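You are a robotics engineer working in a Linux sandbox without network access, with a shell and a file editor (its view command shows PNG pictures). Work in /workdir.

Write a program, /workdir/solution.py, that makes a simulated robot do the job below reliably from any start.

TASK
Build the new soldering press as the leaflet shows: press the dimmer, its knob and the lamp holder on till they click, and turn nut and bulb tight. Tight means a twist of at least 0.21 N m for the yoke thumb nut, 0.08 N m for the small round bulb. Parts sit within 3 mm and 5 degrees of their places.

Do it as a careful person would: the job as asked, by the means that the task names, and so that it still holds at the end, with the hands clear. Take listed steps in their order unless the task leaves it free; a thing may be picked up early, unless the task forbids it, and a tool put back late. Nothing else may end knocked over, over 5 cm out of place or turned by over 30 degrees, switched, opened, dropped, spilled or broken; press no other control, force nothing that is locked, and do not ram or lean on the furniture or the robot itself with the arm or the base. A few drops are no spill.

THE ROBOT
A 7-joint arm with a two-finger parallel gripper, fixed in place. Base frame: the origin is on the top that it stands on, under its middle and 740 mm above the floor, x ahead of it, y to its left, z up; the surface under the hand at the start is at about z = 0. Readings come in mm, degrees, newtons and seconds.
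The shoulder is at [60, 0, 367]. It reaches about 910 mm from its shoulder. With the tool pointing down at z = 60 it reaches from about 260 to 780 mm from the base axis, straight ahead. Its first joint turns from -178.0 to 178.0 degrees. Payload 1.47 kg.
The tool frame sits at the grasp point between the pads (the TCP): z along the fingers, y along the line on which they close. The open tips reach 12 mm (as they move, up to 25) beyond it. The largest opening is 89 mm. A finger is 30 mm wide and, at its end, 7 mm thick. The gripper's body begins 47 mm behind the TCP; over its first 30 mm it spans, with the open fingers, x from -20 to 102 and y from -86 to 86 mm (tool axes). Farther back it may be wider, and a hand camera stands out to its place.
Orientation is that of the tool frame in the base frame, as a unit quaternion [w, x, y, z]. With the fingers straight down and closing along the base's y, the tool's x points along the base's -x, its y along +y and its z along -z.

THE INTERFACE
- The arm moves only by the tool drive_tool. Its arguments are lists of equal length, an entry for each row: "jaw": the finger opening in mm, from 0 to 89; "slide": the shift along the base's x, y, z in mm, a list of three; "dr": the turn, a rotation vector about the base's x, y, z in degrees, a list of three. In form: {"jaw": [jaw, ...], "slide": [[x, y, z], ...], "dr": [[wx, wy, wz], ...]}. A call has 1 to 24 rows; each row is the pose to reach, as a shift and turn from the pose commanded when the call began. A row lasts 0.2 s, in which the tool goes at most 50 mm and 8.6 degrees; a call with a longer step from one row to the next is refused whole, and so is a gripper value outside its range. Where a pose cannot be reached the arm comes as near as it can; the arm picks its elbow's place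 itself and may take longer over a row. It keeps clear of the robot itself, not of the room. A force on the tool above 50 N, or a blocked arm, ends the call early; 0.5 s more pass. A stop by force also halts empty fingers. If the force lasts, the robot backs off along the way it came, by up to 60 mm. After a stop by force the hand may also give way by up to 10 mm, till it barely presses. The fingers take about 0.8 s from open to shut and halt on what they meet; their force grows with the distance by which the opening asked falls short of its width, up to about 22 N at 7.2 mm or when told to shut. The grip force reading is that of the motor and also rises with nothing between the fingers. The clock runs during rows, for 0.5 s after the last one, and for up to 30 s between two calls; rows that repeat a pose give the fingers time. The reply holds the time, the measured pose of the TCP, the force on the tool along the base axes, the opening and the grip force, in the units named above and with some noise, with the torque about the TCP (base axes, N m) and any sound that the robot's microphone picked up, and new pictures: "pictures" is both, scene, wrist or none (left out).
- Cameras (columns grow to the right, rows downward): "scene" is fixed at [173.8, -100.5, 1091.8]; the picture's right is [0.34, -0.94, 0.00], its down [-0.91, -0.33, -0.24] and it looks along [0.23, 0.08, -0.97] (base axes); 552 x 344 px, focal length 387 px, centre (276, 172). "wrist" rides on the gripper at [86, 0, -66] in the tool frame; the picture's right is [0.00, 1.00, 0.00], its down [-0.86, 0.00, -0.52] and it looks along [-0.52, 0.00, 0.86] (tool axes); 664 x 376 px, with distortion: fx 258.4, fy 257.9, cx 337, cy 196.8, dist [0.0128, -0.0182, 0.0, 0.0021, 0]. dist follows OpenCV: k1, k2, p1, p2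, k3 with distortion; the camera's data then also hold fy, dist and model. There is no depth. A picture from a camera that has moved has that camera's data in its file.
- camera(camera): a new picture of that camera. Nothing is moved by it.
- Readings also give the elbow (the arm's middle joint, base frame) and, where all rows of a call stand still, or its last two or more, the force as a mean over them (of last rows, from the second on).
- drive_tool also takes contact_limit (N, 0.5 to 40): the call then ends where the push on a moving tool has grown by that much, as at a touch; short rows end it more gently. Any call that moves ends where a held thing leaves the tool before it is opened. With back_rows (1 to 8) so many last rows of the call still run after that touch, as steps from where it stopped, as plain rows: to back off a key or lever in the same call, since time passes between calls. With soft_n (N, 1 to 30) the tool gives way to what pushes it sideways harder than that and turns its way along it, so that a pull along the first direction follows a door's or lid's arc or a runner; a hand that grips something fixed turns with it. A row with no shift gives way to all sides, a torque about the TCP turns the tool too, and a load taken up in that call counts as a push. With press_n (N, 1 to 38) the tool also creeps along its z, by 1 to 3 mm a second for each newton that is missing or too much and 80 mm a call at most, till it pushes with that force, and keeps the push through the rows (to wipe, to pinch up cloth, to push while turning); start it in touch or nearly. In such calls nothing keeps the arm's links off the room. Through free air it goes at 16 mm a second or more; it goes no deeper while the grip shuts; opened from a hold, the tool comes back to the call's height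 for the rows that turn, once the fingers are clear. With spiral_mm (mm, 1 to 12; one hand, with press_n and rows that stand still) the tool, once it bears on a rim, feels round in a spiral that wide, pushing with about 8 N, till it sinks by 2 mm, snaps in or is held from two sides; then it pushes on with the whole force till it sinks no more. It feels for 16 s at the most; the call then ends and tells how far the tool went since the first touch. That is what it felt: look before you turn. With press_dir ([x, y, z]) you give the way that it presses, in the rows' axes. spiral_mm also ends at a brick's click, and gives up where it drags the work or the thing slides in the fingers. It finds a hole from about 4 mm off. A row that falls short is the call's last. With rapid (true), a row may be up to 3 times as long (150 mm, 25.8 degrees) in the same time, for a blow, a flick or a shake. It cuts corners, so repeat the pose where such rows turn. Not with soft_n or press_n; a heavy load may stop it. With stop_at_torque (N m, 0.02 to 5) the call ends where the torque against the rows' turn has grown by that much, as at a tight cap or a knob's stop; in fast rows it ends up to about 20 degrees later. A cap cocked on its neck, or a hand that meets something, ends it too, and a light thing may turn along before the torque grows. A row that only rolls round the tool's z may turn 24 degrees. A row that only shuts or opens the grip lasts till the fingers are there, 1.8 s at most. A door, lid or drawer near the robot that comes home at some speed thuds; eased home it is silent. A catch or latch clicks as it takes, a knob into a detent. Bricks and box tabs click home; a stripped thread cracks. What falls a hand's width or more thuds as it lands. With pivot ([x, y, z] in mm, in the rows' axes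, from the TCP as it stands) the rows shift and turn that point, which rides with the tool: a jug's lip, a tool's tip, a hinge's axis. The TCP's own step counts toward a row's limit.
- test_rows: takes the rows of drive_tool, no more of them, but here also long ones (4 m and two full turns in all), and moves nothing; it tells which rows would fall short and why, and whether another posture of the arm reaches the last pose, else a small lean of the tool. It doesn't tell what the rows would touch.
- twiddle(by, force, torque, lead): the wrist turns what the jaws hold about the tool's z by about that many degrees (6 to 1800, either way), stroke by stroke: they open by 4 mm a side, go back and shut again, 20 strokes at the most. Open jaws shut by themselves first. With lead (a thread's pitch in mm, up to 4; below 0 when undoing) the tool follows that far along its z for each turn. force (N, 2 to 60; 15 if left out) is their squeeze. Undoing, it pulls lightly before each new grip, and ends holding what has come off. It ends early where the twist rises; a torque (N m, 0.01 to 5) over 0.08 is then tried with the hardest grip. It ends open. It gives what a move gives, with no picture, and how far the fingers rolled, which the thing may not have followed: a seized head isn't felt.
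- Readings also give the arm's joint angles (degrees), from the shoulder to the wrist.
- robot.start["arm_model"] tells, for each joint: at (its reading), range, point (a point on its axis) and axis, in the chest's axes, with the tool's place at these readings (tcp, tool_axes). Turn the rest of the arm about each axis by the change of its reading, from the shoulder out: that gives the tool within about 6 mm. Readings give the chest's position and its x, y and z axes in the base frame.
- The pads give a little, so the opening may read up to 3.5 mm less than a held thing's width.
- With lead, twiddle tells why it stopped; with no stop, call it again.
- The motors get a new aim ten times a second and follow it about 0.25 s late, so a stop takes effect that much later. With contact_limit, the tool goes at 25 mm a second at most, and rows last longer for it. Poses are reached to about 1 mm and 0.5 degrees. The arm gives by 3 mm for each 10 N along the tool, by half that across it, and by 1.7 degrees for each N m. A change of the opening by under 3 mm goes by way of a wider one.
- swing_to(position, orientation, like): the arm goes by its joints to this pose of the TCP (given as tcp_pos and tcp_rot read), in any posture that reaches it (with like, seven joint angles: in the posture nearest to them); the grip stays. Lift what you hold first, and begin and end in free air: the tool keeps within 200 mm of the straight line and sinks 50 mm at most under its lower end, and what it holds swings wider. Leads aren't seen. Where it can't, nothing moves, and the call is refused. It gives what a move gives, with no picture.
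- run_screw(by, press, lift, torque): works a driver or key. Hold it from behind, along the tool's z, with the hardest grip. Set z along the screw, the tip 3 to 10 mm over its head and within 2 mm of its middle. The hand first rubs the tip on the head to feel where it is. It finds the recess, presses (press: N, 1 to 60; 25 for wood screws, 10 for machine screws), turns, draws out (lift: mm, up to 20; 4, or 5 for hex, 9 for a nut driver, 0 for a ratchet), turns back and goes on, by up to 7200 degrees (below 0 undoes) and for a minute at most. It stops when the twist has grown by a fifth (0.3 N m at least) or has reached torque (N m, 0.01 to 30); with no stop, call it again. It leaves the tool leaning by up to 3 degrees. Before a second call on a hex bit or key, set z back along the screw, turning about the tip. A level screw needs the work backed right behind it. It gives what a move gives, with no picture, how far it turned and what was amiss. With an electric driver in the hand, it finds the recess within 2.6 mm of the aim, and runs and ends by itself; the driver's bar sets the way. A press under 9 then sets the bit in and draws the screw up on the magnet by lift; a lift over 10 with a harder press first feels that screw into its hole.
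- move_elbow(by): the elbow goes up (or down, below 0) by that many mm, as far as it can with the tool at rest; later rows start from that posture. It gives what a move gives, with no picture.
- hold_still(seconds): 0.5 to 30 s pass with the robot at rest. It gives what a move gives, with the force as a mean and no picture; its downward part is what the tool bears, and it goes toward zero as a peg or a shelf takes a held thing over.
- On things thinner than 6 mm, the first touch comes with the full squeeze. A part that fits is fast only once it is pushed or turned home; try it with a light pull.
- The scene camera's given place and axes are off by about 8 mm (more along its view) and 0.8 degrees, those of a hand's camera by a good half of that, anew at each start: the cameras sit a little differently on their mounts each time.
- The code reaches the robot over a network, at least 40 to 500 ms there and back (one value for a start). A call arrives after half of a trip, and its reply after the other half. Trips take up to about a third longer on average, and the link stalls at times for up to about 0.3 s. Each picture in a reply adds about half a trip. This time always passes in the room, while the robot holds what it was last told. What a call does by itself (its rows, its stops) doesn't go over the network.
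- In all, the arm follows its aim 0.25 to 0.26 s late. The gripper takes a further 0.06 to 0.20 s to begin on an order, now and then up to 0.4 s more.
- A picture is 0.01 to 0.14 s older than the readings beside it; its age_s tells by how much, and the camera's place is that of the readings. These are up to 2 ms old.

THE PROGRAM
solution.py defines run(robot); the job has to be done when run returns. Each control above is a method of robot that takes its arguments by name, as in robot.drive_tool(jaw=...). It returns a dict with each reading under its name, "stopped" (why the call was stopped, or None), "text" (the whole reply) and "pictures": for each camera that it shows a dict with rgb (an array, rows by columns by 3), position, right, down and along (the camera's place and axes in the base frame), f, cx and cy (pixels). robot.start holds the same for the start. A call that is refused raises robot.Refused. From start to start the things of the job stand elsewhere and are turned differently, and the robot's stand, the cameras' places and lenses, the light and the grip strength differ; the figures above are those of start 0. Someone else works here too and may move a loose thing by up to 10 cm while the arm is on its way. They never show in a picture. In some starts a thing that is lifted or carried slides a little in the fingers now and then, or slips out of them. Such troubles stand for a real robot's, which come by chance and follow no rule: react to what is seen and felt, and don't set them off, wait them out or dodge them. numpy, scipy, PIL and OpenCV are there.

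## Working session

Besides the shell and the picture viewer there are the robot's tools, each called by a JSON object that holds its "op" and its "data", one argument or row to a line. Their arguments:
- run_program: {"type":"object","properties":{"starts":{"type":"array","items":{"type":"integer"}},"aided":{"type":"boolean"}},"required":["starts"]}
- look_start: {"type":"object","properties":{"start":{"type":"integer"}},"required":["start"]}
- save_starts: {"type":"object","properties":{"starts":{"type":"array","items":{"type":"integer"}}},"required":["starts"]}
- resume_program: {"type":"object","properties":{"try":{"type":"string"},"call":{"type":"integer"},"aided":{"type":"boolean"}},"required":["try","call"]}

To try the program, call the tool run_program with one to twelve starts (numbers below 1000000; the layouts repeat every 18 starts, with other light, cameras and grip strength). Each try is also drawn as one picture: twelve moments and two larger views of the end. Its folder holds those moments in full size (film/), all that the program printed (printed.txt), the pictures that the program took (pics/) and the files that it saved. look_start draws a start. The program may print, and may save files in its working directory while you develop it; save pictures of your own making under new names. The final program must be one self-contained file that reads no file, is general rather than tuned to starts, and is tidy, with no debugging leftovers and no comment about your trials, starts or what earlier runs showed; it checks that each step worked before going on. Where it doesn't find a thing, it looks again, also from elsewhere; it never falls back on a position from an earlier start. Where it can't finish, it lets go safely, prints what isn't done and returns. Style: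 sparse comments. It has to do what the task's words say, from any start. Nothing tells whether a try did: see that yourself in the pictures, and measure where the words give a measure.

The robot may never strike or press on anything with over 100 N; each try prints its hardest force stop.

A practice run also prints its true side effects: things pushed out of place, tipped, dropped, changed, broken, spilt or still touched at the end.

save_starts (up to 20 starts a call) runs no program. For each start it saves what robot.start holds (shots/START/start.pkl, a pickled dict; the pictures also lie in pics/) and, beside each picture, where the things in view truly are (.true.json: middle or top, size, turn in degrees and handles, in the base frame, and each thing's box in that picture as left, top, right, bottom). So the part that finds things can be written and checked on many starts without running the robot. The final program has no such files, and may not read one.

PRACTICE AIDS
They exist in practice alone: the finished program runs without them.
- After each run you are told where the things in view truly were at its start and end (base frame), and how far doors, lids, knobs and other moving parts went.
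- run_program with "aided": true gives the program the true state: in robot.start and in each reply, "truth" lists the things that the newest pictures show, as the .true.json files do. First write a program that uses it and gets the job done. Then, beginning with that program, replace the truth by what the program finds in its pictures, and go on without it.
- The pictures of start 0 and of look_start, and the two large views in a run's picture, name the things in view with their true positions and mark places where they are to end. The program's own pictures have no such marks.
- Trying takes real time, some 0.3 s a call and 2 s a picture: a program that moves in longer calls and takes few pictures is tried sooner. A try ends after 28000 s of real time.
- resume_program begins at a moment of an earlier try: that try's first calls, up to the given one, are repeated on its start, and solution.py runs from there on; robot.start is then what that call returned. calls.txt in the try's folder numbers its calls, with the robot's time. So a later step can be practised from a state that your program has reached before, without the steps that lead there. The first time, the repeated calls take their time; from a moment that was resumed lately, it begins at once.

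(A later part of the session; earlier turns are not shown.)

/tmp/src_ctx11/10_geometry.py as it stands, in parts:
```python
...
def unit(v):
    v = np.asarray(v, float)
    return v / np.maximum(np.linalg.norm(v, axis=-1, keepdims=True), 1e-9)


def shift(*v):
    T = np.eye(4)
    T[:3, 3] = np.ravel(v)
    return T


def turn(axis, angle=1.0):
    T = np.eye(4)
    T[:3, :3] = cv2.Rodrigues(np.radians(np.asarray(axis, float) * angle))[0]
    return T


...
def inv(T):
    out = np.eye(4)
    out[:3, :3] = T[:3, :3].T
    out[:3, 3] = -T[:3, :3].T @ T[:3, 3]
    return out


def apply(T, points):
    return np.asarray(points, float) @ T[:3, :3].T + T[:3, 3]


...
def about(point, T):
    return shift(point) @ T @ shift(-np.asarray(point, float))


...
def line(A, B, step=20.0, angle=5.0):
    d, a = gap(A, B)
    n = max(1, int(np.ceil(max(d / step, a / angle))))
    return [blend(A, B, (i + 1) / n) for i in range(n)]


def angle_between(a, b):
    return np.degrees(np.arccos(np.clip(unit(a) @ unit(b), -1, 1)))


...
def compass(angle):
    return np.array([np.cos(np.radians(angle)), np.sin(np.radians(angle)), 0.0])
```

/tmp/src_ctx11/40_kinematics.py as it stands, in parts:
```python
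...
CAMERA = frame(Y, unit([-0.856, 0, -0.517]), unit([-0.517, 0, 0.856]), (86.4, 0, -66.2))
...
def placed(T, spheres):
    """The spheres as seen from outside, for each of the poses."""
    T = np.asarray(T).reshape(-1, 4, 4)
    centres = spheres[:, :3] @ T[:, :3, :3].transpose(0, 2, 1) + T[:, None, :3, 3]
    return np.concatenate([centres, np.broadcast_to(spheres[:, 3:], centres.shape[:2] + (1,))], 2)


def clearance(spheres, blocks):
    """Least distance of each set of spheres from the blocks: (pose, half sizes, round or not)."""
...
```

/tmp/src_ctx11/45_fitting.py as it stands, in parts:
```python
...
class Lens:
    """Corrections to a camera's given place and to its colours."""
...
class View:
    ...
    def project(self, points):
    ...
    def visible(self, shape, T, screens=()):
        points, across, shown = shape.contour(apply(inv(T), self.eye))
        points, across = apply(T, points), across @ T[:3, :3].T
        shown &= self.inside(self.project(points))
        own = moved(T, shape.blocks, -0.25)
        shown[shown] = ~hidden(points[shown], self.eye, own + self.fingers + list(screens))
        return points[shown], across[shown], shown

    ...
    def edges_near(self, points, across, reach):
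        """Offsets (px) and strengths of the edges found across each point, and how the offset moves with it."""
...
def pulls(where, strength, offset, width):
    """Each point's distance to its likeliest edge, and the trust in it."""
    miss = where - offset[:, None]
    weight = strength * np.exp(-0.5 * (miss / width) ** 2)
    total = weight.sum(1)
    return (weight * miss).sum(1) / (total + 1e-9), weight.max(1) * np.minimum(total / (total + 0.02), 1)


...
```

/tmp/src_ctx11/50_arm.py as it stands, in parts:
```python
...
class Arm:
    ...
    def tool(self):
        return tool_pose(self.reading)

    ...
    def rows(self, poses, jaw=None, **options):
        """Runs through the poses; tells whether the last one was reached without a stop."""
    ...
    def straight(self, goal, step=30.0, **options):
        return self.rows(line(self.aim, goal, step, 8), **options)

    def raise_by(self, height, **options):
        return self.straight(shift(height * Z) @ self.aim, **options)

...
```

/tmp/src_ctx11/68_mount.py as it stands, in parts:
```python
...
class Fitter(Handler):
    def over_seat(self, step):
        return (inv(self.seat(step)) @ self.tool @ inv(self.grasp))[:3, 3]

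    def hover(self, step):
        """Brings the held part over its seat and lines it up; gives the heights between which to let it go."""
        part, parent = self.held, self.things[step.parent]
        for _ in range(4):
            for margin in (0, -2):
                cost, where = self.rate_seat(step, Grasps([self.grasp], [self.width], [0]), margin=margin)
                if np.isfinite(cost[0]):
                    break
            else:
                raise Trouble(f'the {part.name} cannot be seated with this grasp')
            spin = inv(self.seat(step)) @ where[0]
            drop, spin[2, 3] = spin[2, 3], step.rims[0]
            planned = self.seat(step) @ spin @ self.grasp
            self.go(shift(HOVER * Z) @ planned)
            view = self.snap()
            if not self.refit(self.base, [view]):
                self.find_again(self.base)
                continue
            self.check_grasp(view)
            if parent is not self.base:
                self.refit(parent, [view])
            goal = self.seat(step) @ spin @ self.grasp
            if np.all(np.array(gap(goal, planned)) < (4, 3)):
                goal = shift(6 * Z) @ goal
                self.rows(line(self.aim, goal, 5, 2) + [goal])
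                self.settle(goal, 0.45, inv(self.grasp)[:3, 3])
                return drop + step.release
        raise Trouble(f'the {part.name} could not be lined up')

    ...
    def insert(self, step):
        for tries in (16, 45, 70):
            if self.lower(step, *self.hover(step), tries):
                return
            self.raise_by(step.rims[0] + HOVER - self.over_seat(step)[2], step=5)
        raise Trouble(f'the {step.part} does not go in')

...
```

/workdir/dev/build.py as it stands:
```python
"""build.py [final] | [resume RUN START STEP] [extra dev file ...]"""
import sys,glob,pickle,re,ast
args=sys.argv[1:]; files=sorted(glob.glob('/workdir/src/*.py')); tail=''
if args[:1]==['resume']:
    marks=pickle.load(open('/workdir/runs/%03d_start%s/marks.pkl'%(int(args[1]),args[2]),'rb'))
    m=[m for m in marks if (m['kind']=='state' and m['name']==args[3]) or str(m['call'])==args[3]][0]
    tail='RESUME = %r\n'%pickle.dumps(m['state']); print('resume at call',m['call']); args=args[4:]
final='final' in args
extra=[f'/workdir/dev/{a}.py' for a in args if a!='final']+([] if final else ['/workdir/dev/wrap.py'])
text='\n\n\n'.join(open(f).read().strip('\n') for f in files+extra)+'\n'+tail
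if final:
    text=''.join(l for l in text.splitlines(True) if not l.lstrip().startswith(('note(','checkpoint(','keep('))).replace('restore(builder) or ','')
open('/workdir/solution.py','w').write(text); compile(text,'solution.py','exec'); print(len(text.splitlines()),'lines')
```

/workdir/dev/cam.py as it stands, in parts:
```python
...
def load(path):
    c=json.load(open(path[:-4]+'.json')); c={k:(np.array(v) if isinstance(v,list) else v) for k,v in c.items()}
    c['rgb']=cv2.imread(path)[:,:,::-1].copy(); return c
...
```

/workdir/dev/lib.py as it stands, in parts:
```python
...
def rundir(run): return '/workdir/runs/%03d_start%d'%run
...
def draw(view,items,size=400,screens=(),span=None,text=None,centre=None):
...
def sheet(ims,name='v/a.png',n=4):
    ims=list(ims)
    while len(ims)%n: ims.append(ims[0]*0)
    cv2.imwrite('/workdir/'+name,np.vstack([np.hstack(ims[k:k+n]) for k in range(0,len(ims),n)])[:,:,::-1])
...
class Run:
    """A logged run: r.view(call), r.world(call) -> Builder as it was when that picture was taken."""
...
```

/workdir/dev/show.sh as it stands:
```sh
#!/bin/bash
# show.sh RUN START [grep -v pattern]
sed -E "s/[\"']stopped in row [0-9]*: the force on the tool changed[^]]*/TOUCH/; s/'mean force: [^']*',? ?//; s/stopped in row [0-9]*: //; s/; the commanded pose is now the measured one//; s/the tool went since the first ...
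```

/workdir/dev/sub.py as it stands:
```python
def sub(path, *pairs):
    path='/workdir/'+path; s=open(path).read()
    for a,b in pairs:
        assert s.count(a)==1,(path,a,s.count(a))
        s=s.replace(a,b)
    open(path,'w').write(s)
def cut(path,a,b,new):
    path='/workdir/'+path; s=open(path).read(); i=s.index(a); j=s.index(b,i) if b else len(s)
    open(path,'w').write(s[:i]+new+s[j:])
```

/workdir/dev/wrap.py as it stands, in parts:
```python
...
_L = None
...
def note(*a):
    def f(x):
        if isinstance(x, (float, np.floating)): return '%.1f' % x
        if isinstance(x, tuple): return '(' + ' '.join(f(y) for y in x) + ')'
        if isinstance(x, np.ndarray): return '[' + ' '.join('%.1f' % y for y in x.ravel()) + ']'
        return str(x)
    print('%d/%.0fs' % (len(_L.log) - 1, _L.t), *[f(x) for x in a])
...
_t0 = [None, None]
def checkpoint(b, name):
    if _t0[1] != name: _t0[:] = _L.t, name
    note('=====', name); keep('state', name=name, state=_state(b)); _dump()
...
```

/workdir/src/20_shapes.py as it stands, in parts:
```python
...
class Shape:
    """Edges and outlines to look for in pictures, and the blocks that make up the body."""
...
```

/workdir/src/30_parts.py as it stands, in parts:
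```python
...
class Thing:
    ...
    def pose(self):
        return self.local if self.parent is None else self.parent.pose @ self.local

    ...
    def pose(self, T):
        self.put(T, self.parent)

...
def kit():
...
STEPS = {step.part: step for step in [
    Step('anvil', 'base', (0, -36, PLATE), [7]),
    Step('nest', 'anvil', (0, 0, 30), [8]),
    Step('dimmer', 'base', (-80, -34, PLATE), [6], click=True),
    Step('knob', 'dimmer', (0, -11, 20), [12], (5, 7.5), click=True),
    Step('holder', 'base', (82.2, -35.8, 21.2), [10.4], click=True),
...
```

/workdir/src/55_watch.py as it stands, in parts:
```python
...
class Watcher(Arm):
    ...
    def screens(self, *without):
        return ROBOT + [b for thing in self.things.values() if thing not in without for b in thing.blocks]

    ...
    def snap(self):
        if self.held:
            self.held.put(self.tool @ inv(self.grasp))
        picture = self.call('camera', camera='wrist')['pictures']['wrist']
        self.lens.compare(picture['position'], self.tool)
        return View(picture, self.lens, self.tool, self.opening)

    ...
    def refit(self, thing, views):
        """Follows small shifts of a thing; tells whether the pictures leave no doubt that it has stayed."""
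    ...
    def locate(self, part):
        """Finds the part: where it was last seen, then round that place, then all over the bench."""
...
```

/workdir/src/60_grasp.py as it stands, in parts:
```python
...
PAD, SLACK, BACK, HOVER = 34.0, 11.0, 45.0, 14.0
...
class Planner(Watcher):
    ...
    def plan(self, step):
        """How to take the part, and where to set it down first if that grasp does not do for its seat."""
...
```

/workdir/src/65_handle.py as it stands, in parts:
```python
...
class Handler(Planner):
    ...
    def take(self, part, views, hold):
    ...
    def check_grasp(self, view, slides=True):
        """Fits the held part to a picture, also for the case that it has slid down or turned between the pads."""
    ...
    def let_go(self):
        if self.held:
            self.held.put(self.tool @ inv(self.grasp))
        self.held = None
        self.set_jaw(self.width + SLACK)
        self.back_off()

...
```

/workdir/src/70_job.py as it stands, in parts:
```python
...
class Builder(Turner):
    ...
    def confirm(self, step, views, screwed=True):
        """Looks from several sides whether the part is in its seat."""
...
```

```bash
cd /workdir && cp -r src /tmp/src_ctx12 && cat > /tmp/e.py <<'E'
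exec(open('/workdir/dev/sub.py').read())
sub('src/68_mount.py',
("""    def hover(self, step):
""",'''    def check_foot(self):
        """Only its foot shows how a rod has turned between the pads, and only against a bare background."""
        rod = self.held
        foot = rod.pose[:3, 3]
        sight = unit(foot - (self.tool @ CAMERA)[:3, 3])
        if sight[2] > -0.6 or angle_between(sight, (self.tool @ CAMERA)[:3, 2]) > 33:
            return
        ray = np.column_stack([foot + np.outer(np.linspace(0, 1, 9), sight * (foot[2] + 12) / -sight[2]), np.zeros(9)])
        moves = [shift(22 * compass(a) + 45 * Z) for a in range(0, 360, 30)]
        self.straight(moves[clearance(placed(moves, ray), self.screens(rod)).argmax()] @ self.aim)
        view, pad, y = self.snap(), apply(self.tool, 15 * Z), self.tool[:3, 1]
        points, across, _ = view.visible(rod.shape, rod.pose)
        low = apply(inv(rod.pose), points)[:, 2] < 0.1
        if low.sum() > 2:
            where, strength, slope = view.edges_near(points[low], across[low], 16)
            rates = (slope * np.cross(y, points[low] - pad)).sum(1) * np.pi / 180
            angles = np.sign(rates.sum()) * np.arange(-6, 6, 0.05)
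            trust = np.array([pulls(where, strength, rates * angle, 0.6)[1].mean() for angle in angles])
            peaks = np.flatnonzero((trust[:-1] > 0.35) & (np.diff(trust) < 0))
            note('foot', low.sum(), '%.2f' % rates.mean(), ''.join(' .23456789#'[int(x * 10)] for x in trust[::4]), angles[peaks[:1]], trust[peaks[:1]])
            if len(peaks):
                self.grasp = inv(about(pad, turn(y, angles[peaks[0]])) @ rod.pose) @ self.tool

    def hover(self, step):
'''),
("""                self.refit(parent, [view])
""","""                self.refit(parent, [view])
            if 'rod' in part.name:
                self.check_foot()
"""),
("        for tries in (16, 45, 70):","        for tries in (4, 6, 8, 8, 16, 45) if 'rod' in step.part else (16, 45, 70):"))
E
python /tmp/e.py; grep -n "def contour" -A12 src/20_shapes.py | head -5; cat > dev/rodtest.py <<'E'
import os as _o
_rng = np.random.default_rng(int.from_bytes(_o.urandom(4), 'little'))
def _build(self):
    for name in ('left rod', 'right rod'):
        step, part = STEPS[name], self.parts[name]
        checkpoint(self, name)
        views = self.locate(part); hold, stage = self.plan(step); self.take(part, views, hold)
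        for k in range(5):
            _t0[0] = _L.t
            if k == 3:
                self.raise_by(step.rims[0] + HOVER - self.over_seat(step)[2], step=5)
                d = _rng.choice((-1, 1)) * 9 * unit(self.tool[:3, 0] * (1, 1, 0))
                self.straight(shift(-20 * Z) @ self.aim, 5)
                self.rows(line(self.aim, shift(d) @ self.aim, 2)); note('PUSHED', d @ self.tool[:3, 0], self.force)
                self.rows(line(self.aim, shift(-0.3 * d) @ self.aim, 2)); 
            if k:
                self.raise_by(step.rims[0] + HOVER - self.over_seat(step)[2], step=5)
            if k in (1, 2):
                a = _rng.uniform(-3, 3); note('CORRUPT', a)
                self.grasp = inv(about(15 * Z, turn(Y, a)) @ inv(self.grasp))
            self.insert(step)
        self.let_go()
        note('confirmed', self.confirm(step, [self.snap()], screwed=False))
Builder.build = _build
E
python dev/build.py rodtest
```

```text
157:    def contour(self, eye):
158-        """Points on the edges, the directions across them, and which face the eye."""
159-        c = self.creases
160-        sight = unit(eye - c[:, :3])
161-        facing = np.column_stack([(c[:, 6:9] * sight).sum(1), (c[:, 9:] * sight).sum(1)])
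2368 lines
```

```bash
cd /workdir && sed -i 's/angles = np.sign(rates.sum()) \* np.arange(-6, 6, 0.05)/angles = np.arange(-6, 6, 0.05)/' src/68_mount.py && python dev/build.py rodtest
```

```text
2368 lines
```

{"op": "run_program", "data": {
  "starts": [51,25,29]
}}

```text
start 51: the program ran to its end; ended at 1270 s after 790 calls; force stops 0; side effects: none; picture: runs/035_start51/film.png
truly, at the start (base frame, mm): pegged anvil middle [364.0, -77.0, 19.0], turned 167.0 degrees; plug nest middle [238.0, -170.0, 6.0], turned -54.0 degrees; guide rod middle [716.0, -348.0, 103.0], turned 180.0 degrees; nylon spacer middle [717.0, -223.0, 43.0], turned 180.0 degrees; return spring middle [717.0, -283.0, 50.0], turned 180.0 degrees; guide rod middle [660.0, -348.0, 103.0], turned 180.0 degrees; nylon spacer middle [661.0, -223.0, 43.0], turned 180.0 degrees; return spring middle [661.0, -283.0, 50.0], turned 180.0 degrees; pine carriage middle [551.0, -411.0, 17.0], turned -177.0 degrees; top yoke middle [410.0, -439.0, 6.0], turned -103.0 degrees; heat guard middle [221.0, -282.0, 24.0], turned -176.0 degrees; press iron middle [688.0, -423.0, 138.0], turned 180.0 degrees; yoke thumb nut middle [350.0, -159.0, 8.0], turned 23.0 degrees; dimmer unit middle [296.0, -301.0, 16.0], turned 3.0 degrees; heat knob middle [307.0, -473.0, 9.0], turned 173.0 degrees; plug-in lamp holder middle [276.0, -392.0, 21.0], turned -152.0 degrees
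truly, at the end (base frame, mm): pegged anvil middle [364.0, -77.0, 19.0], turned 167.0 degrees; plug nest middle [238.0, -170.0, 6.0], turned -54.0 degrees; guide rod middle [497.0, -282.0, 119.0], turned -81.0 degrees; nylon spacer middle [717.0, -223.0, 43.0], turned 180.0 degrees; return spring middle [717.0, -283.0, 50.0], turned 180.0 degrees; guide rod middle [413.0, -272.0, 118.0], turned -169.0 degrees; nylon spacer middle [661.0, -223.0, 43.0], turned 180.0 degrees; return spring middle [661.0, -283.0, 50.0], turned 180.0 degrees; pine carriage middle [551.0, -411.0, 17.0], turned -177.0 degrees; top yoke middle [410.0, -439.0, 6.0], turned -103.0 degrees; heat guard middle [221.0, -282.0, 24.0], turned -176.0 degrees; press iron middle [688.0, -423.0, 138.0], turned 180.0 degrees; yoke thumb nut middle [350.0, -159.0, 8.0], turned 23.0 degrees; dimmer unit middle [296.0, -301.0, 16.0], turned 3.0 degrees; heat knob middle [307.0, -473.0, 9.0], turned 173.0 degrees; plug-in lamp holder middle [276.0, -392.0, 21.0], turned -152.0 degrees
wall 841 cpu 78 calls 791
, right rod, left spacer, right spacer, left spring, right spring, carriage, yoke, nut, guard, iron

start 25: the program ran to its end; ended at 462 s after 328 calls; force stops 0; side effects: sp rod0 is still touched; picture: runs/035_start25/film.png
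truly, at the start (base frame, mm): pegged anvil middle [599.0, 78.0, 19.0], turned 145.0 degrees; plug nest middle [294.0, 167.0, 6.0], turned -110.0 degrees; guide rod middle [713.0, 379.0, 103.0], turned -141.0 degrees; nylon spacer middle [635.0, 477.0, 43.0], turned -141.0 degrees; return spring middle [673.0, 430.0, 50.0], turned -141.0 degrees; guide rod middle [670.0, 344.0, 103.0], turned -141.0 degrees; nylon spacer middle [591.0, 442.0, 43.0], turned -141.0 degrees; return spring middle [629.0, 395.0, 50.0], turned -141.0 degrees; pine carriage middle [666.0, 156.0, 17.0], turned -139.0 degrees; top yoke middle [372.0, 338.0, 6.0], turned 23.0 degrees; heat guard middle [209.0, 188.0, 16.0], turned 102.0 degrees; press iron middle [738.0, 303.0, 138.0], turned -141.0 degrees; yoke thumb nut middle [341.0, 75.0, 8.0], turned -148.0 degrees; dimmer unit middle [453.0, 11.0, 16.0], turned -100.0 degrees; heat knob middle [544.0, -18.0, 9.0], turned -79.0 degrees; plug-in lamp holder middle [526.0, 49.0, 21.0], turned 131.0 degrees
truly, at the end (base frame, mm): pegged anvil middle [599.0, 78.0, 19.0], turned 145.0 degrees; plug nest middle [294.0, 167.0, 6.0], turned -110.0 degrees; guide rod middle [547.0, 225.0, 171.0], turned 131.0 degrees; nylon spacer middle [635.0, 477.0, 43.0], turned -141.0 degrees; return spring middle [673.0, 430.0, 50.0], turned -141.0 degrees; guide rod middle [670.0, 344.0, 103.0], turned -141.0 degrees; nylon spacer middle [591.0, 442.0, 43.0], turned -141.0 degrees; return spring middle [629.0, 395.0, 50.0], turned -141.0 degrees; pine carriage middle [666.0, 156.0, 17.0], turned -139.0 degrees; top yoke middle [372.0, 338.0, 6.0], turned 23.0 degrees; heat guard middle [209.0, 188.0, 16.0], turned 102.0 degrees; press iron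 middle [738.0, 303.0, 138.0], turned -141.0 degrees; yoke thumb nut middle [341.0, 75.0, 8.0], turned -148.0 degrees; dimmer unit middle [453.0, 11.0, 16.0], turned -100.0 degrees; heat knob middle [544.0, -18.0, 9.0], turned -79.0 degrees; plug-in lamp holder middle [526.0, 49.0, 21.0], turned 131.0 degrees
wall 354 cpu 45 calls 329
, right rod, left spacer, right spacer, left spring, right spring, carriage, yoke, nut, guard, iron

start 29: the program ran to its end; ended at 1005 s after 665 calls; force stops 0; side effects: none; picture: runs/035_start29/film.png
truly, at the start (base frame, mm): pegged anvil middle [442.0, 15.0, 19.0], turned -165.0 degrees; plug nest middle [181.0, 209.0, 6.0], turned -171.0 degrees; guide rod middle [701.0, 396.0, 103.0], turned -139.0 degrees; nylon spacer middle [619.0, 490.0, 43.0], turned -139.0 degrees; return spring middle [658.0, 445.0, 50.0], turned -139.0 degrees; guide rod middle [658.0, 359.0, 103.0], turned -139.0 degrees; nylon spacer middle [576.0, 453.0, 43.0], turned -139.0 degrees; return spring middle [616.0, 408.0, 50.0], turned -139.0 degrees; pine carriage middle [663.0, 161.0, 17.0], turned -134.0 degrees; top yoke middle [571.0, 36.0, 6.0], turned -175.0 degrees; heat guard middle [337.0, 89.0, 16.0], turned -128.0 degrees; press iron middle [729.0, 321.0, 138.0], turned -139.0 degrees; yoke thumb nut middle [366.0, 282.0, 8.0], turned -78.0 degrees; dimmer unit middle [413.0, 345.0, 16.0], turned 0.0 degrees; heat knob middle [409.0, 55.0, 9.0], turned -138.0 degrees; plug-in lamp holder middle [517.0, 1.0, 18.0], turned 7.0 degrees
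truly, at the end (base frame, mm): pegged anvil middle [442.0, 15.0, 19.0], turned -165.0 degrees; plug nest middle [181.0, 209.0, 6.0], turned -171.0 degrees; guide rod middle [551.0, 223.0, 119.0], turned 131.0 degrees; nylon spacer middle [619.0, 490.0, 43.0], turned -139.0 degrees; return spring middle [658.0, 445.0, 50.0], turned -139.0 degrees; guide rod middle [491.0, 163.0, 119.0], turned 162.0 degrees; nylon spacer middle [576.0, 453.0, 43.0], turned -139.0 degrees; return spring middle [616.0, 408.0, 50.0], turned -139.0 degrees; pine carriage middle [663.0, 161.0, 17.0], turned -134.0 degrees; top yoke middle [571.0, 36.0, 6.0], turned -175.0 degrees; heat guard middle [337.0, 89.0, 16.0], turned -128.0 degrees; press iron middle [729.0, 321.0, 138.0], turned -139.0 degrees; yoke thumb nut middle [366.0, 282.0, 8.0], turned -78.0 degrees; dimmer unit middle [413.0, 345.0, 16.0], turned 0.0 degrees; heat knob middle [409.0, 55.0, 9.0], turned -138.0 degrees; plug-in lamp holder middle [517.0, 1.0, 18.0], turned 7.0 degrees
wall 704 cpu 69 calls 666
, right rod, left spacer, right spacer, left spring, right spring, carriage, yoke, nut, guard, iron
```

```bash
cd /workdir; for s in 51 25; do echo == $s; bash dev/show.sh 35 $s "found\|refit\|held\|in hand" 150 | sed -E 's/ F \[.*\] (touch)?/ \1/' | awk '/  at /{printf "%s", substr($0,index($0,"[")) ; n=1; next} {if(n)print ""; n=0; print}' | cut -c1-330; done
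```

```text
== 51
34/72s ===== left rod
42/85s close left rod 2 score 0.85 support 0.60 n 284 (1.4 0.2) [1.0 2.9]
42/85s plan left rod slant 10 hold 0.7 take 0.4 ahead 0.1  [0.0 -1.1 166.0]
46/91s before left rod score 0.70 support 0.45 n 142 (4.3 0.8) (0.7 0.2)
52/99s closed 12.2 12 28.1 [0.2 0.0 0.1]
60/111s foot 4 2.09                             .22.              .   ...        [] []
[-0.2 -0.3 0.0] touch
65/125s CORRUPT -1.1
69/128s foot 4 2.09                                 2453.         ..2.           [0.7] [0.5]
[-0.5 0.1 0.2] touch
73/141s CORRUPT 1.8
77/144s foot 4 2.11                                                     ...      [] []
[-0.2 0.4 34.7] touch[0.2 -0.7 35.0] touch[0.6 0.6 34.9] touch[-0.5 -0.1 34.6] touch
93/169s foot 4 2.11                                                 ....         [] []
[-1.3 -0.3 33.9] touch[0.2 -0.2 34.1] touch[0.2 0.5 34.3] touch[-0.0 -0.9 34.3] touch[1.0 1.3 34.3] touch[-0.6 1.1 34.2] touch
111/198s foot 4 2.12                                                              [] []
[0.2 0.4 34.4] touch[-0.8 -0.9 34.3] touch[-0.0 -0.3 34.3] touch[0.5 0.9 34.3] touch[-1.0 1.0 34.3] touch[0.8 -0.3 34.3] touch[-1.2 -0.5 34.3] touch[-0.5 -1.6 34.4] touch
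136/235s foot 4 2.11                                                   ....       [] []
[-0.3 0.0 34.5] touch[0.3 0.7 34.7] touch[0.5 -1.5 34.8] touch[-0.7 -0.8 34.8] touch[0.4 0.1 34.5] touch[-1.1 1.0 34.7] touch[1.3 0.7 34.8] touch[0.4 -0.9 34.4] touch
158/270s foot 4 2.11                                                              [] []
[0.0 -0.8 35.2] touch[-0.7 0.3 35.0] touch[-0.3 -0.1 35.0] touch[1.2 0.8 35.1] touch[0.3 0.4 35.0] touch[-1.0 -0.3 35.0] touch[0.5 1.9 35.1] touch[1.0 -0.8 35.1] touch[-0.9 -1.6 35.1] touch[-1.0 1.5 34.9] touch[0.2 1.0 35.2] touch[0.0 -1.5 34.9] touch[1.5 0.3 35.0] touch[-1.4 -0.8 35.0] touch[1.9 1.1 35.0] touch[-3.0 0.3 35.0] t
196/331s foot 4 2.11                                                   ...        [] []
[-1.1 -0.2 35.2] touch[-0.1 0.7 35.1] touch[0.1 -0.4 34.9] touch[0.7 -0.1 35.1] touch[-0.6 -1.4 35.0] touch[1.1 1.9 35.1] touch[1.1 0.4 35.1] touch[0.5 1.5 34.9] touch[0.2 -1.8 35.1] touch[-0.9 1.6 35.0] touch[-1.9 -1.8 35.0] touch[0.7 -0.7 34.9] touch[-0.9 0.0 35.1] touch[-1.7 -0.1 35.2] touch[2.1 0.7 35.0] touch[-0.9 -1.8 34.7
279/471s PUSHED -8.9 [-0.4 0.6 -2.0]
285/478s foot 4 2.10                                                              [] []
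[-0.5 0.1 36.6] touch[0.3 -1.1 36.8] touch[0.6 1.0 36.4] touch[0.1 -0.1 36.7] touch
303/504s foot 4 2.10                                                      ..      [] []
[0.5 0.6 37.2] touch[0.2 -0.3 37.0] touch[-0.4 -0.6 36.9] touch[-0.8 -0.0 36.9] touch[-0.7 1.5 36.9] touch[-0.3 -1.7 36.9] touch
326/536s foot 4 2.10                                                              [] []
[-0.3 0.6 37.3] touch[0.5 -0.5 37.4] touch[-0.9 -1.1 37.4] touch[1.7 0.7 37.6] touch[-0.2 -0.1 37.1] touch[0.3 1.0 37.5] touch[-1.8 0.0 37.5] touch[-0.1 -1.7 37.5] touch
350/573s foot 4 2.10                                                              [] []
[-0.5 -0.1 37.2] touch[0.1 1.1 36.7] touch[1.0 0.0 37.0] touch[0.1 0.1 36.8] touch[-0.3 -1.5 36.7] touch[-0.1 -0.9 37.0] touch[1.1 1.4 36.9] touch[-1.6 -0.6 36.9] touch
382/618s foot 4 2.09                                                              [] []
[-0.1 0.4 37.1] touch[-1.0 0.6 36.8] touch[0.3 -1.1 36.7] touch[0.2 -0.9 36.6] touch[-0.3 0.4 36.5] touch[1.9 0.2 36.7] touch[-1.6 -1.1 36.7] touch[0.4 0.8 36.5] touch[-0.8 -0.8 36.8] touch[1.5 -0.1 36.7] touch[1.3 0.8 0.7] touch
409/666s foot 4 2.11                                ...              .2..  ....   [] []
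[-0.4 -0.6 37.0] touch[-0.2 0.5 37.0] touch[0.3 0.1 1.1] touch
424/692s seated? left rod score 0.72 support 0.47 n 270 [0.6 1.0 -0.4] tilt 0.2
424/692s confirmed True
424/692s ===== right rod
432/702s close right rod 2 score 0.82 support 0.57 n 284 (1.1 0.4) [1.0 3.0]
432/702s plan right rod slant 0 hold 0.7 take 0.2 ahead 0.1  [0.0 0.0 166.1]
436/709s before right rod score 0.63 support 0.38 n 142 (0.8 0.1) (0.7 0.2)
439/714s closed 12.1 12 27.9 [-0.0 -0.1 0.0]
447/729s foot 4 2.17                              25763                           [0.2] [0.8]
[-0.4 1.7 36.3] touch[-0.3 -0.1 36.3] touch[0.3 0.7 36.2] touch[0.1 -0.6 -0.0] touch
458/753s CORRUPT 1.0
464/762s foot 4 2.17                          .4663.                 ...          [-0.6] [0.7]
[-0.3 -0.6 0.3] touch
467/774s CORRUPT -1.9
473/783s foot 4 2.14                                     .233.                    [1.6] [0.4]
[0.1 0.5 3.7] touch[-0.7 0.5 4.6] touch[-0.9 0.7 4.5] touch[-0.7 0.8 4.6] touch
487/808s PUSHED 9.0 [-1.1 0.9 -2.4]
495/820s foot 5 1.88              ..                                              [] []
[-0.9 0.3 34.5] touch[-0.0 -0.5 34.4] touch[-0.6 1.6 34.5] touch[-0.0 0.3 34.7] touch
513/846s foot 4 2.19                .2.                                      .... [] []
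[-0.6 -0.2 33.2] touch[0.5 -0.0 33.5] touch[-0.4 1.0 33.1] touch[1.0 -1.4 33.5] touch[0.2 -0.0 33.4] touch[-0.4 -1.6 33.5] touch
538/881s foot 4 2.17                     2442                                     [-1.7] [0.5]
[-0.4 -0.0 34.7] touch[-0.3 0.2 34.7] touch[0.9 -0.1 34.8] touch[-0.0 -1.7 34.5] touch[0.4 0.3 34.9] touch[0.2 0.7 34.9] touch[0.5 0.1 34.6] touch[-0.1 -1.1 34.8] touch
569/928s foot 4 2.13                                        233.                  [2.0] [0.4]
[0.5 -0.3 35.9] touch[-0.0 0.9 36.0] touch[-0.5 -0.4 35.9] touch[-0.3 -0.8 -0.2] touch
585/960s foot 5 1.87                         .23432...                            [-0.6] [0.5]
[-0.5 0.3 35.3] touch[0.7 -1.4 35.4] touch[0.7 -0.1 35.5] touch[-0.2 -1.1 35.3] touch
599/982s foot 4 2.16                                 .332                         [0.7] [0.4]
[-0.2 -0.1 36.1] touch[-0.8 0.7 36.1] touch[0.6 -0.5 36.1] touch[0.9 0.9 35.8] touch[-0.5 -1.1 36.3] touch[0.4 1.5 36.0] touch
620/1013s foot 4 2.16                                     .2.                      [] []
[-0.2 -0.0 36.3] touch[0.2 0.4 37.4] touch[-1.0 -0.5 37.5] touch[0.3 -0.6 37.5] touch[-0.1 0.9 37.7] touch[0.1 -1.5 37.7] touch[1.5 -0.2 37.6] touch[0.2 1.3 37.4] touch
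649/1054s foot 4 2.17                                       ....                   [] []
[-0.4 0.5 36.3] touch[-0.0 -0.7 36.6] touch[0.2 -0.5 36.4] touch[1.1 0.2 36.6] touch[0.2 1.2 36.3] touch[-0.5 -0.6 36.3] touch[-0.1 -1.2 36.4] touch[-1.4 0.3 36.3] touch
675/1093s foot 4 2.17                                            ...           ... [] []
[-0.6 0.4 37.1] touch[-0.3 -0.2 37.0] touch[1.5 2.2 37.0] touch[0.7 0.6 37.1] touch[0.8 -1.6 37.3] touch[-0.3 -0.8 37.2] touch[0.8 -1.3 37.0] touch[0.0 1.5 37.0] touch[0.6 -0.1 37.2] touch[-1.9 -1.5 37.1] touch[0.5 -2.1 37.0] touch[-1.1 0.9 37.1] touch[-0.0 -2.0 37.3] touch[-1.5 0.2 37.1] touch[-0.4 -1.5 37.4] touch[2.4 0.1 37.1
714/1154s foot 4 2.17                                                           .. [] []
[0.3 0.7 37.2] touch[-0.2 -0.7 37.5] touch[-0.4 -0.4 37.1] touch[1.1 -0.1 37.1] touch[-1.2 0.9 37.5] touch[1.1 -1.4 37.3] touch[-0.2 1.5 37.1] touch[-0.8 -1.6 37.2] touch[-0.6 0.3 37.5] touch[0.7 0.1 37.3] touch[0.2 -1.7 37.1] touch[1.5 1.5 37.2] touch[-1.2 -0.6 37.4] touch[1.4 1.1 37.3] touch[0.7 2.0 37.2] touch[0.4 -0.7 37.4] 
779/1256s seated? right rod score 0.81 support 0.56 n 316 [-0.5 -20.0 0.2] tilt 6.2
783/1260s seated? right rod score 0.51 support 0.26 n 307 [8.0 -1.7 33.4] tilt 3.1
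787/1266s seated? right rod score 0.51 support 0.27 n 293 [1.7 -1.4 40.7] tilt 1.4
787/1266s confirmed False
Not done: anvil, nest, dimmer, knob, holder, bulb, left rod, right rod, left spacer, right spacer, left spring, right spring, carriage, yoke, nut, gua
== 25
33/63s ===== left rod
41/73s close left rod 2 score 0.80 support 0.55 n 280 (0.8 0.3) [1.0 3.4]
41/73s plan left rod slant 10 hold 1.0 take 2.1 ahead 0.1  [0.0 -4.2 158.9]
46/80s before left rod score 0.67 support 0.42 n 142 (3.7 0.9) (0.1 0.0)
50/85s closed 12.1 12 27.8 [-0.1 0.1 0.0]
58/97s foot 4 2.10                          .36863                              [-0.4] [0.8]
[-0.4 0.3 -0.9] touch
64/111s CORRUPT 0.8
68/114s foot 4 2.10                       24774.                                 [-1.1] [0.8]
[-0.4 -0.0 -1.1] touch
72/126s CORRUPT -1.3
76/128s foot 4 2.09                                 .2452                        [0.9] [0.5]
[-0.4 0.2 -0.1] touch
82/143s PUSHED 8.8 [-2.3 -1.2 -1.2]
88/148s foot 4 2.11              ...                                             [] []
[-0.7 -0.5 32.7] touch[0.3 0.4 32.5] touch[0.4 -0.4 32.5] touch[-0.7 0.5 32.6] touch
111/174s foot 4 2.11              ...                                             [] []
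[-0.1 0.9 32.4] touch[0.7 -0.3 32.4] touch[-0.5 0.2 32.6] touch[0.3 -1.0 32.5] touch[-1.4 -1.2 32.5] touch[0.8 0.9 32.4] touch
134/203s foot 4 2.11              ...                                             [] []
[0.9 -0.5 32.5] touch[-0.4 0.4 32.6] touch[0.5 -1.9 32.7] touch[-0.8 -0.0 32.5] touch[-0.3 0.4 32.4] touch[-0.2 0.2 32.4] touch[-0.8 -1.1 32.7] touch[0.4 1.4 32.5] touch
166/241s foot 4 2.11              ...                                             [] []
[-0.1 0.6 32.6] touch[0.6 -0.5 32.4] touch[-0.4 -0.6 32.6] touch[1.2 1.2 32.5] touch[-0.5 -0.3 32.5] touch[-0.6 -1.8 32.5] touch[-0.3 1.5 32.2] touch[0.5 0.6 32.4] touch
195/276s foot 4 2.11              ...                                             [] []
[0.3 -1.0 32.5] touch[0.1 -0.7 32.6] touch[-0.3 1.8 32.4] touch[-0.3 -0.2 32.4] touch[0.3 0.5 32.6] touch[-1.2 -0.9 32.6] touch[-0.9 -0.0 32.4] touch[0.7 0.3 32.6] touch[0.8 2.2 32.5] touch[-0.8 1.1 32.4] touch[0.1 -1.7 32.6] touch[1.1 0.9 32.4] touch[2.3 -0.7 32.5] touch[1.2 -0.4 32.4] touch[-1.7 -1.7 32.6] touch[-1.1 -2.4 32.5
236/332s foot 4 2.11            ...                                               [] []
[-0.3 1.6 32.5] touch[-0.6 0.0 32.5] touch[0.6 0.1 32.4] touch[0.9 -0.9 32.5] touch[0.1 -0.9 32.5] touch[-0.1 1.2 32.4] touch[-1.3 -0.8 32.8] touch[0.7 0.9 32.7] touch[0.8 -1.7 32.6] touch[-0.2 -1.5 32.5] touch[-1.4 0.4 32.5] touch[1.2 2.7 32.4] touch[1.7 0.2 32.4] touch[0.1 -0.4 32.5] touch[1.1 1.8 32.6] touch[-1.7 -1.7 32.6] t
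the left rod does not go in
Not done: anvil, nest, dimmer, knob, holder, bulb, left rod, right rod, left spacer, right spacer, left spring, right spring, carriage, yoke, nut, gua
```

```bash
cd /workdir && cat > dev/t45.py <<'E'
exec(open('/workdir/dev/lib.py').read())
import re
out=[]
for s in (51,25,29):
    r=Run(35,s)
    for l in open(rundir((35,s))+'/notes.txt'):
        m=re.match(r'(\d+)/\d+s foot',l)
        if m:
            c=int(m[1]); v=r.views[c]; st=r.states[c]; c0=max(k for k in r.views if k<c)
            out.append(dict(s=s,call=c,view=v,low=r.views[c0],T=v.tool@inv(st['grasp']),grasp=st['grasp']))
def pack(v): return v.__dict__|{'lens':v.lens.__dict__}
pickle.dump([o|{'view':pack(o['view']),'low':pack(o['low'])} for o in out],open('/tmp/foot.pkl','wb'))
E
python dev/t45.py; cat > dev/t46.py <<'E'
exec(open('/workdir/dev/lib.py').read())
H=pickle.load(open('/tmp/foot.pkl','rb')); K=kit(); rod=K['left rod']
def unpack(d):
    v=View.__new__(View); v.__dict__.update(d); l=Lens(); l.__dict__.update(d['lens']); v.lens=l; return v
for h in H: h['view'],h['low']=unpack(h['view']),unpack(h['low'])
if __name__=='__main__':
    ims=[]
    for h in H[::1][:60]:
        v,T=h['view'],h['T']; im=draw(v,[(Shape(),T)],150,span=50,centre=T[:3,3],text='%d:%d'%(h['s'],h['call']))
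        P=v.project(v.visible(rod.shape,T)[0]); c=v.project(T[:3,3]); k=150/50
        for u in (P-c)*k+75: cv2.circle(im,tuple(int(a*8) for a in u),4,(0,255,255),-1,cv2.LINE_AA,3)
        ims.append(im)
    sheet(ims,n=10)
E
python dev/t46.py
```

```text
(no output)
```

View /workdir/v/a.png

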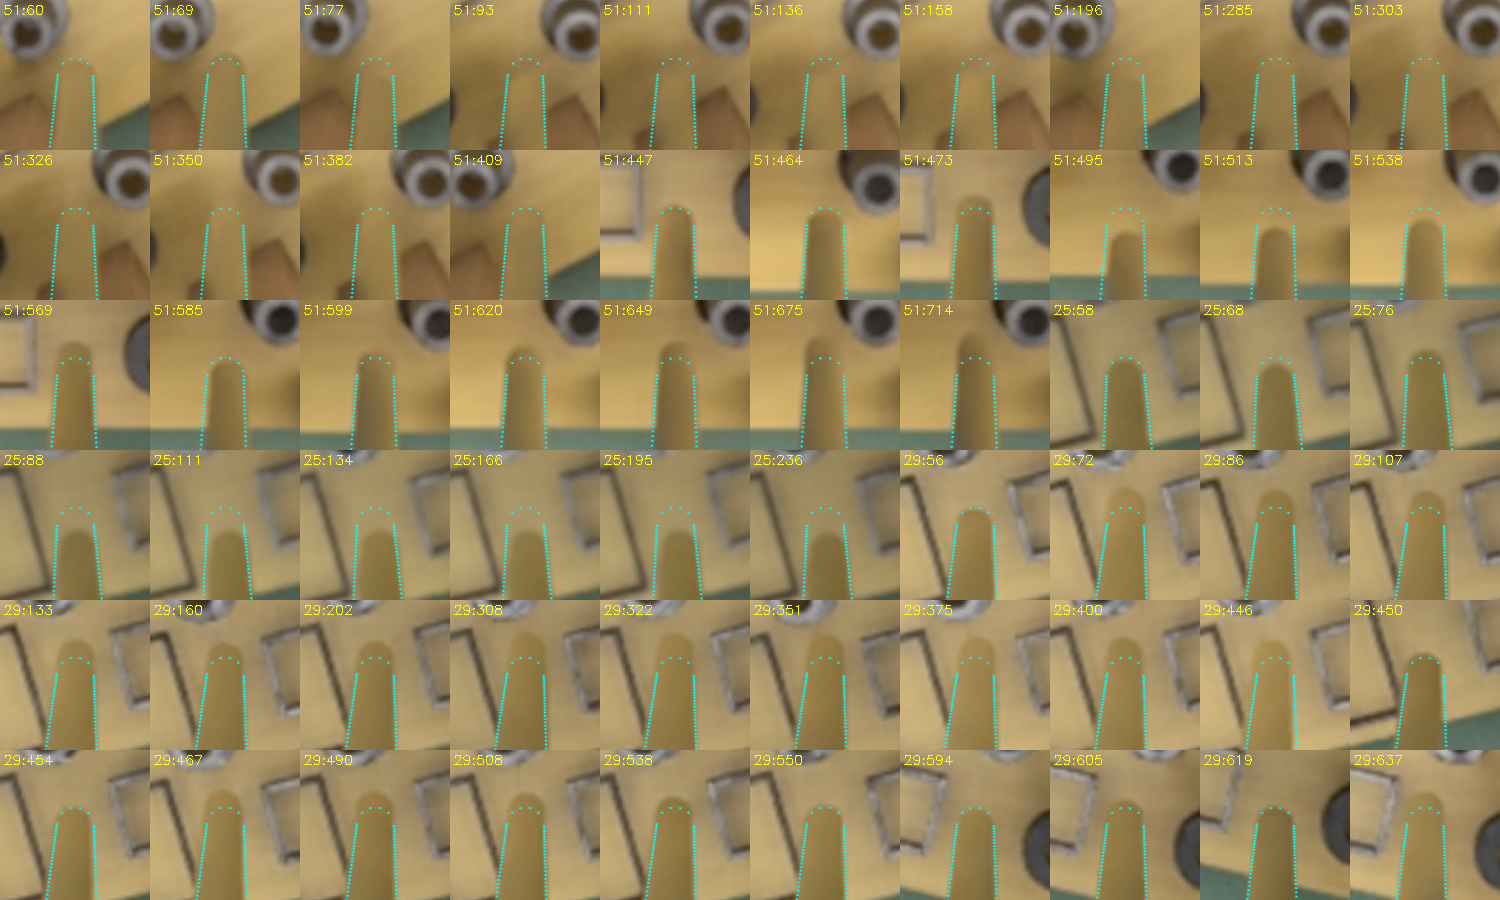

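```bash
cd /workdir && cat > /tmp/e.py <<'E'
exec(open('/workdir/dev/sub.py').read())
cut('src/68_mount.py',"    def check_foot(self):","    def hover(self, step):",'''    def check_foot(self):
        """Only its foot shows how a rod has turned between the pads. It mirrors the plate, so it is viewed
        against its socket: there it makes the first edge along the rod."""
        rod, camera = self.held, self.tool @ CAMERA
        sight = unit(rod.pose[:3, 3] - camera[:3, 3])
        if sight[2] > -0.85 or angle_between(sight, camera[:3, 2]) > 33:
            return
        self.straight(shift(sight * (-55, -55, 0) + 28 * Z) @ self.aim)
        view, angles = self.snap(), np.arange(-6, 6, 0.05)
        pad, y = apply(view.tool, 15 * Z), view.tool[:3, 1]
        for _ in range(2):
            self.check_grasp(view)
            points, across, _ = view.visible(rod.shape, rod.pose)
            foot = apply(inv(rod.pose), points)[:, 2] < 0.1
            if foot.sum() < 3:
                return
            where, strength, slope = view.edges_near(points[foot], across[foot], 16)
            rates = np.radians((slope * np.cross(y, points[foot] - pad)).sum(1))
            trust = np.array([pulls(where, strength, rates * angle, 0.8)[1].mean() for angle in angles])
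            peaks = np.flatnonzero((trust[:-1] > 0.3) & (np.diff(trust) < 0))
            note('foot', foot.sum(), '%.2f' % rates.mean(), ''.join(' .23456789#'[int(x * 10)] for x in trust[::4]), angles[peaks[:1]], trust[peaks[:1]])
            if len(peaks):
                self.grasp = inv(about(pad, turn(y, angles[peaks[0]])) @ rod.pose) @ view.tool

''')
sub('src/68_mount.py',("(4, 6, 8, 8, 16, 45) if","(3, 3, 4, 4, 5, 6, 8, 12, 30) if"))
E
cat dev/sub.py; python /tmp/e.py; sed -n 25,55p src/68_mount.py; sed -i 's/for k in range(5):/for k in range(4):/; s/if k == 3:/if k == 2:/; s/if k in (1, 2):/if k == 1:/' dev/rodtest.py; python dev/build.py rodtest
```

```text
def sub(path, *pairs):
    path='/workdir/'+path; s=open(path).read()
    for a,b in pairs:
        assert s.count(a)==1,(path,a,s.count(a))
        s=s.replace(a,b)
    open(path,'w').write(s)
def cut(path,a,b,new):
    path='/workdir/'+path; s=open(path).read(); i=s.index(a); j=s.index(b,i) if b else len(s)
    open(path,'w').write(s[:i]+new+s[j:])
class Fitter(Handler):
    def over_seat(self, step):
        return (inv(self.seat(step)) @ self.tool @ inv(self.grasp))[:3, 3]

    def check_foot(self):
        """Only its foot shows how a rod has turned between the pads. It mirrors the plate, so it is viewed
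        against its socket: there it makes the first edge along the rod."""
        rod, camera = self.held, self.tool @ CAMERA
        sight = unit(rod.pose[:3, 3] - camera[:3, 3])
        if sight[2] > -0.85 or angle_between(sight, camera[:3, 2]) > 33:
            return
        self.straight(shift(sight * (-55, -55, 0) + 28 * Z) @ self.aim)
        view, angles = self.snap(), np.arange(-6, 6, 0.05)
        pad, y = apply(view.tool, 15 * Z), view.tool[:3, 1]
        for _ in range(2):
            self.check_grasp(view)
            points, across, _ = view.visible(rod.shape, rod.pose)
            foot = apply(inv(rod.pose), points)[:, 2] < 0.1
            if foot.sum() < 3:
                return
            where, strength, slope = view.edges_near(points[foot], across[foot], 16)
            rates = np.radians((slope * np.cross(y, points[foot] - pad)).sum(1))
            trust = np.array([pulls(where, strength, rates * angle, 0.8)[1].mean() for angle in angles])
            peaks = np.flatnonzero((trust[:-1] > 0.3) & (np.diff(trust) < 0))
            note('foot', foot.sum(), '%.2f' % rates.mean(), ''.join(' .23456789#'[int(x * 10)] for x in trust[::4]), angles[peaks[:1]], trust[peaks[:1]])
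            if len(peaks):
                self.grasp = inv(about(pad, turn(y, angles[peaks[0]])) @ rod.pose) @ view.tool

    def hover(self, step):
        """Brings the held part over its seat and lines it up; gives the heights between which to let it go."""
        part, parent = self.held, self.things[step.parent]
2369 lines
```

{"op": "run_program", "data": {
  "starts": [51,25,29]
}}

```text
start 51: the program ran to its end; ended at 374 s after 207 calls; force stops 0; side effects: none; picture: runs/036_start51/film.png
truly, at the start (base frame, mm): pegged anvil middle [364.0, -77.0, 19.0], turned 167.0 degrees; plug nest middle [238.0, -170.0, 6.0], turned -54.0 degrees; guide rod middle [716.0, -348.0, 103.0], turned 180.0 degrees; nylon spacer middle [717.0, -223.0, 43.0], turned 180.0 degrees; return spring middle [717.0, -283.0, 50.0], turned 180.0 degrees; guide rod middle [660.0, -348.0, 103.0], turned 180.0 degrees; nylon spacer middle [661.0, -223.0, 43.0], turned 180.0 degrees; return spring middle [661.0, -283.0, 50.0], turned 180.0 degrees; pine carriage middle [551.0, -411.0, 17.0], turned -177.0 degrees; top yoke middle [410.0, -439.0, 6.0], turned -103.0 degrees; heat guard middle [221.0, -282.0, 24.0], turned -176.0 degrees; press iron middle [688.0, -423.0, 138.0], turned 180.0 degrees; yoke thumb nut middle [350.0, -159.0, 8.0], turned 23.0 degrees; dimmer unit middle [296.0, -301.0, 16.0], turned 3.0 degrees; heat knob middle [307.0, -473.0, 9.0], turned 173.0 degrees; plug-in lamp holder middle [276.0, -392.0, 21.0], turned -152.0 degrees
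truly, at the end (base frame, mm): pegged anvil middle [364.0, -77.0, 19.0], turned 167.0 degrees; plug nest middle [238.0, -170.0, 6.0], turned -54.0 degrees; guide rod middle [497.0, -282.0, 119.0], turned -75.0 degrees; nylon spacer middle [717.0, -223.0, 43.0], turned 180.0 degrees; return spring middle [717.0, -283.0, 50.0], turned 180.0 degrees; guide rod middle [413.0, -282.0, 119.0], turned -168.0 degrees; nylon spacer middle [661.0, -223.0, 43.0], turned 180.0 degrees; return spring middle [661.0, -283.0, 50.0], turned 180.0 degrees; pine carriage middle [551.0, -411.0, 17.0], turned -177.0 degrees; top yoke middle [410.0, -439.0, 6.0], turned -103.0 degrees; heat guard middle [221.0, -282.0, 24.0], turned -176.0 degrees; press iron middle [688.0, -423.0, 138.0], turned 180.0 degrees; yoke thumb nut middle [350.0, -159.0, 8.0], turned 23.0 degrees; dimmer unit middle [296.0, -301.0, 16.0], turned 3.0 degrees; heat knob middle [307.0, -473.0, 9.0], turned 173.0 degrees; plug-in lamp holder middle [276.0, -392.0, 21.0], turned -152.0 degrees
wall 270 cpu 54 calls 208
, right rod, left spacer, right spacer, left spring, right spring, carriage, yoke, nut, guard, iron

start 25: the program ran to its end; ended at 738 s after 549 calls; force stops 0; side effects: none; picture: runs/036_start25/film.png
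truly, at the start (base frame, mm): pegged anvil middle [599.0, 78.0, 19.0], turned 145.0 degrees; plug nest middle [294.0, 167.0, 6.0], turned -110.0 degrees; guide rod middle [713.0, 379.0, 103.0], turned -141.0 degrees; nylon spacer middle [635.0, 477.0, 43.0], turned -141.0 degrees; return spring middle [673.0, 430.0, 50.0], turned -141.0 degrees; guide rod middle [670.0, 344.0, 103.0], turned -141.0 degrees; nylon spacer middle [591.0, 442.0, 43.0], turned -141.0 degrees; return spring middle [629.0, 395.0, 50.0], turned -141.0 degrees; pine carriage middle [666.0, 156.0, 17.0], turned -139.0 degrees; top yoke middle [372.0, 338.0, 6.0], turned 23.0 degrees; heat guard middle [209.0, 188.0, 16.0], turned 102.0 degrees; press iron middle [738.0, 303.0, 138.0], turned -141.0 degrees; yoke thumb nut middle [341.0, 75.0, 8.0], turned -148.0 degrees; dimmer unit middle [453.0, 11.0, 16.0], turned -100.0 degrees; heat knob middle [544.0, -18.0, 9.0], turned -79.0 degrees; plug-in lamp holder middle [526.0, 49.0, 21.0], turned 131.0 degrees
truly, at the end (base frame, mm): pegged anvil middle [599.0, 78.0, 19.0], turned 145.0 degrees; plug nest middle [294.0, 167.0, 6.0], turned -110.0 degrees; guide rod middle [551.0, 223.0, 119.0], turned 139.0 degrees; nylon spacer middle [635.0, 477.0, 43.0], turned -141.0 degrees; return spring middle [673.0, 430.0, 50.0], turned -141.0 degrees; guide rod middle [491.0, 163.0, 119.0], turned 162.0 degrees; nylon spacer middle [591.0, 442.0, 43.0], turned -141.0 degrees; return spring middle [629.0, 395.0, 50.0], turned -141.0 degrees; pine carriage middle [666.0, 156.0, 17.0], turned -139.0 degrees; top yoke middle [372.0, 338.0, 6.0], turned 23.0 degrees; heat guard middle [209.0, 188.0, 16.0], turned 102.0 degrees; press iron middle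 [738.0, 303.0, 138.0], turned -141.0 degrees; yoke thumb nut middle [341.0, 75.0, 8.0], turned -148.0 degrees; dimmer unit middle [453.0, 11.0, 16.0], turned -100.0 degrees; heat knob middle [544.0, -18.0, 9.0], turned -79.0 degrees; plug-in lamp holder middle [526.0, 49.0, 21.0], turned 131.0 degrees
wall 600 cpu 84 calls 550
, right rod, left spacer, right spacer, left spring, right spring, carriage, yoke, nut, guard, iron

start 29: the program ran to its end; ended at 333 s after 201 calls; force stops 0; side effects: none; picture: runs/036_start29/film.png
truly, at the start (base frame, mm): pegged anvil middle [442.0, 15.0, 19.0], turned -165.0 degrees; plug nest middle [181.0, 209.0, 6.0], turned -171.0 degrees; guide rod middle [701.0, 396.0, 103.0], turned -139.0 degrees; nylon spacer middle [619.0, 490.0, 43.0], turned -139.0 degrees; return spring middle [658.0, 445.0, 50.0], turned -139.0 degrees; guide rod middle [658.0, 359.0, 103.0], turned -139.0 degrees; nylon spacer middle [576.0, 453.0, 43.0], turned -139.0 degrees; return spring middle [616.0, 408.0, 50.0], turned -139.0 degrees; pine carriage middle [663.0, 161.0, 17.0], turned -134.0 degrees; top yoke middle [571.0, 36.0, 6.0], turned -175.0 degrees; heat guard middle [337.0, 89.0, 16.0], turned -128.0 degrees; press iron middle [729.0, 321.0, 138.0], turned -139.0 degrees; yoke thumb nut middle [366.0, 282.0, 8.0], turned -78.0 degrees; dimmer unit middle [413.0, 345.0, 16.0], turned 0.0 degrees; heat knob middle [409.0, 55.0, 9.0], turned -138.0 degrees; plug-in lamp holder middle [517.0, 1.0, 18.0], turned 7.0 degrees
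truly, at the end (base frame, mm): pegged anvil middle [442.0, 15.0, 19.0], turned -165.0 degrees; plug nest middle [181.0, 209.0, 6.0], turned -171.0 degrees; guide rod middle [551.0, 223.0, 119.0], turned 133.0 degrees; nylon spacer middle [619.0, 490.0, 43.0], turned -139.0 degrees; return spring middle [658.0, 445.0, 50.0], turned -139.0 degrees; guide rod middle [491.0, 163.0, 119.0], turned 162.0 degrees; nylon spacer middle [576.0, 453.0, 43.0], turned -139.0 degrees; return spring middle [616.0, 408.0, 50.0], turned -139.0 degrees; pine carriage middle [663.0, 161.0, 17.0], turned -134.0 degrees; top yoke middle [571.0, 36.0, 6.0], turned -175.0 degrees; heat guard middle [337.0, 89.0, 16.0], turned -128.0 degrees; press iron middle [729.0, 321.0, 138.0], turned -139.0 degrees; yoke thumb nut middle [366.0, 282.0, 8.0], turned -78.0 degrees; dimmer unit middle [413.0, 345.0, 16.0], turned 0.0 degrees; heat knob middle [409.0, 55.0, 9.0], turned -138.0 degrees; plug-in lamp holder middle [517.0, 1.0, 18.0], turned 7.0 degrees
wall 258 cpu 50 calls 202
, right rod, left spacer, right spacer, left spring, right spring, carriage, yoke, nut, guard, iron
```

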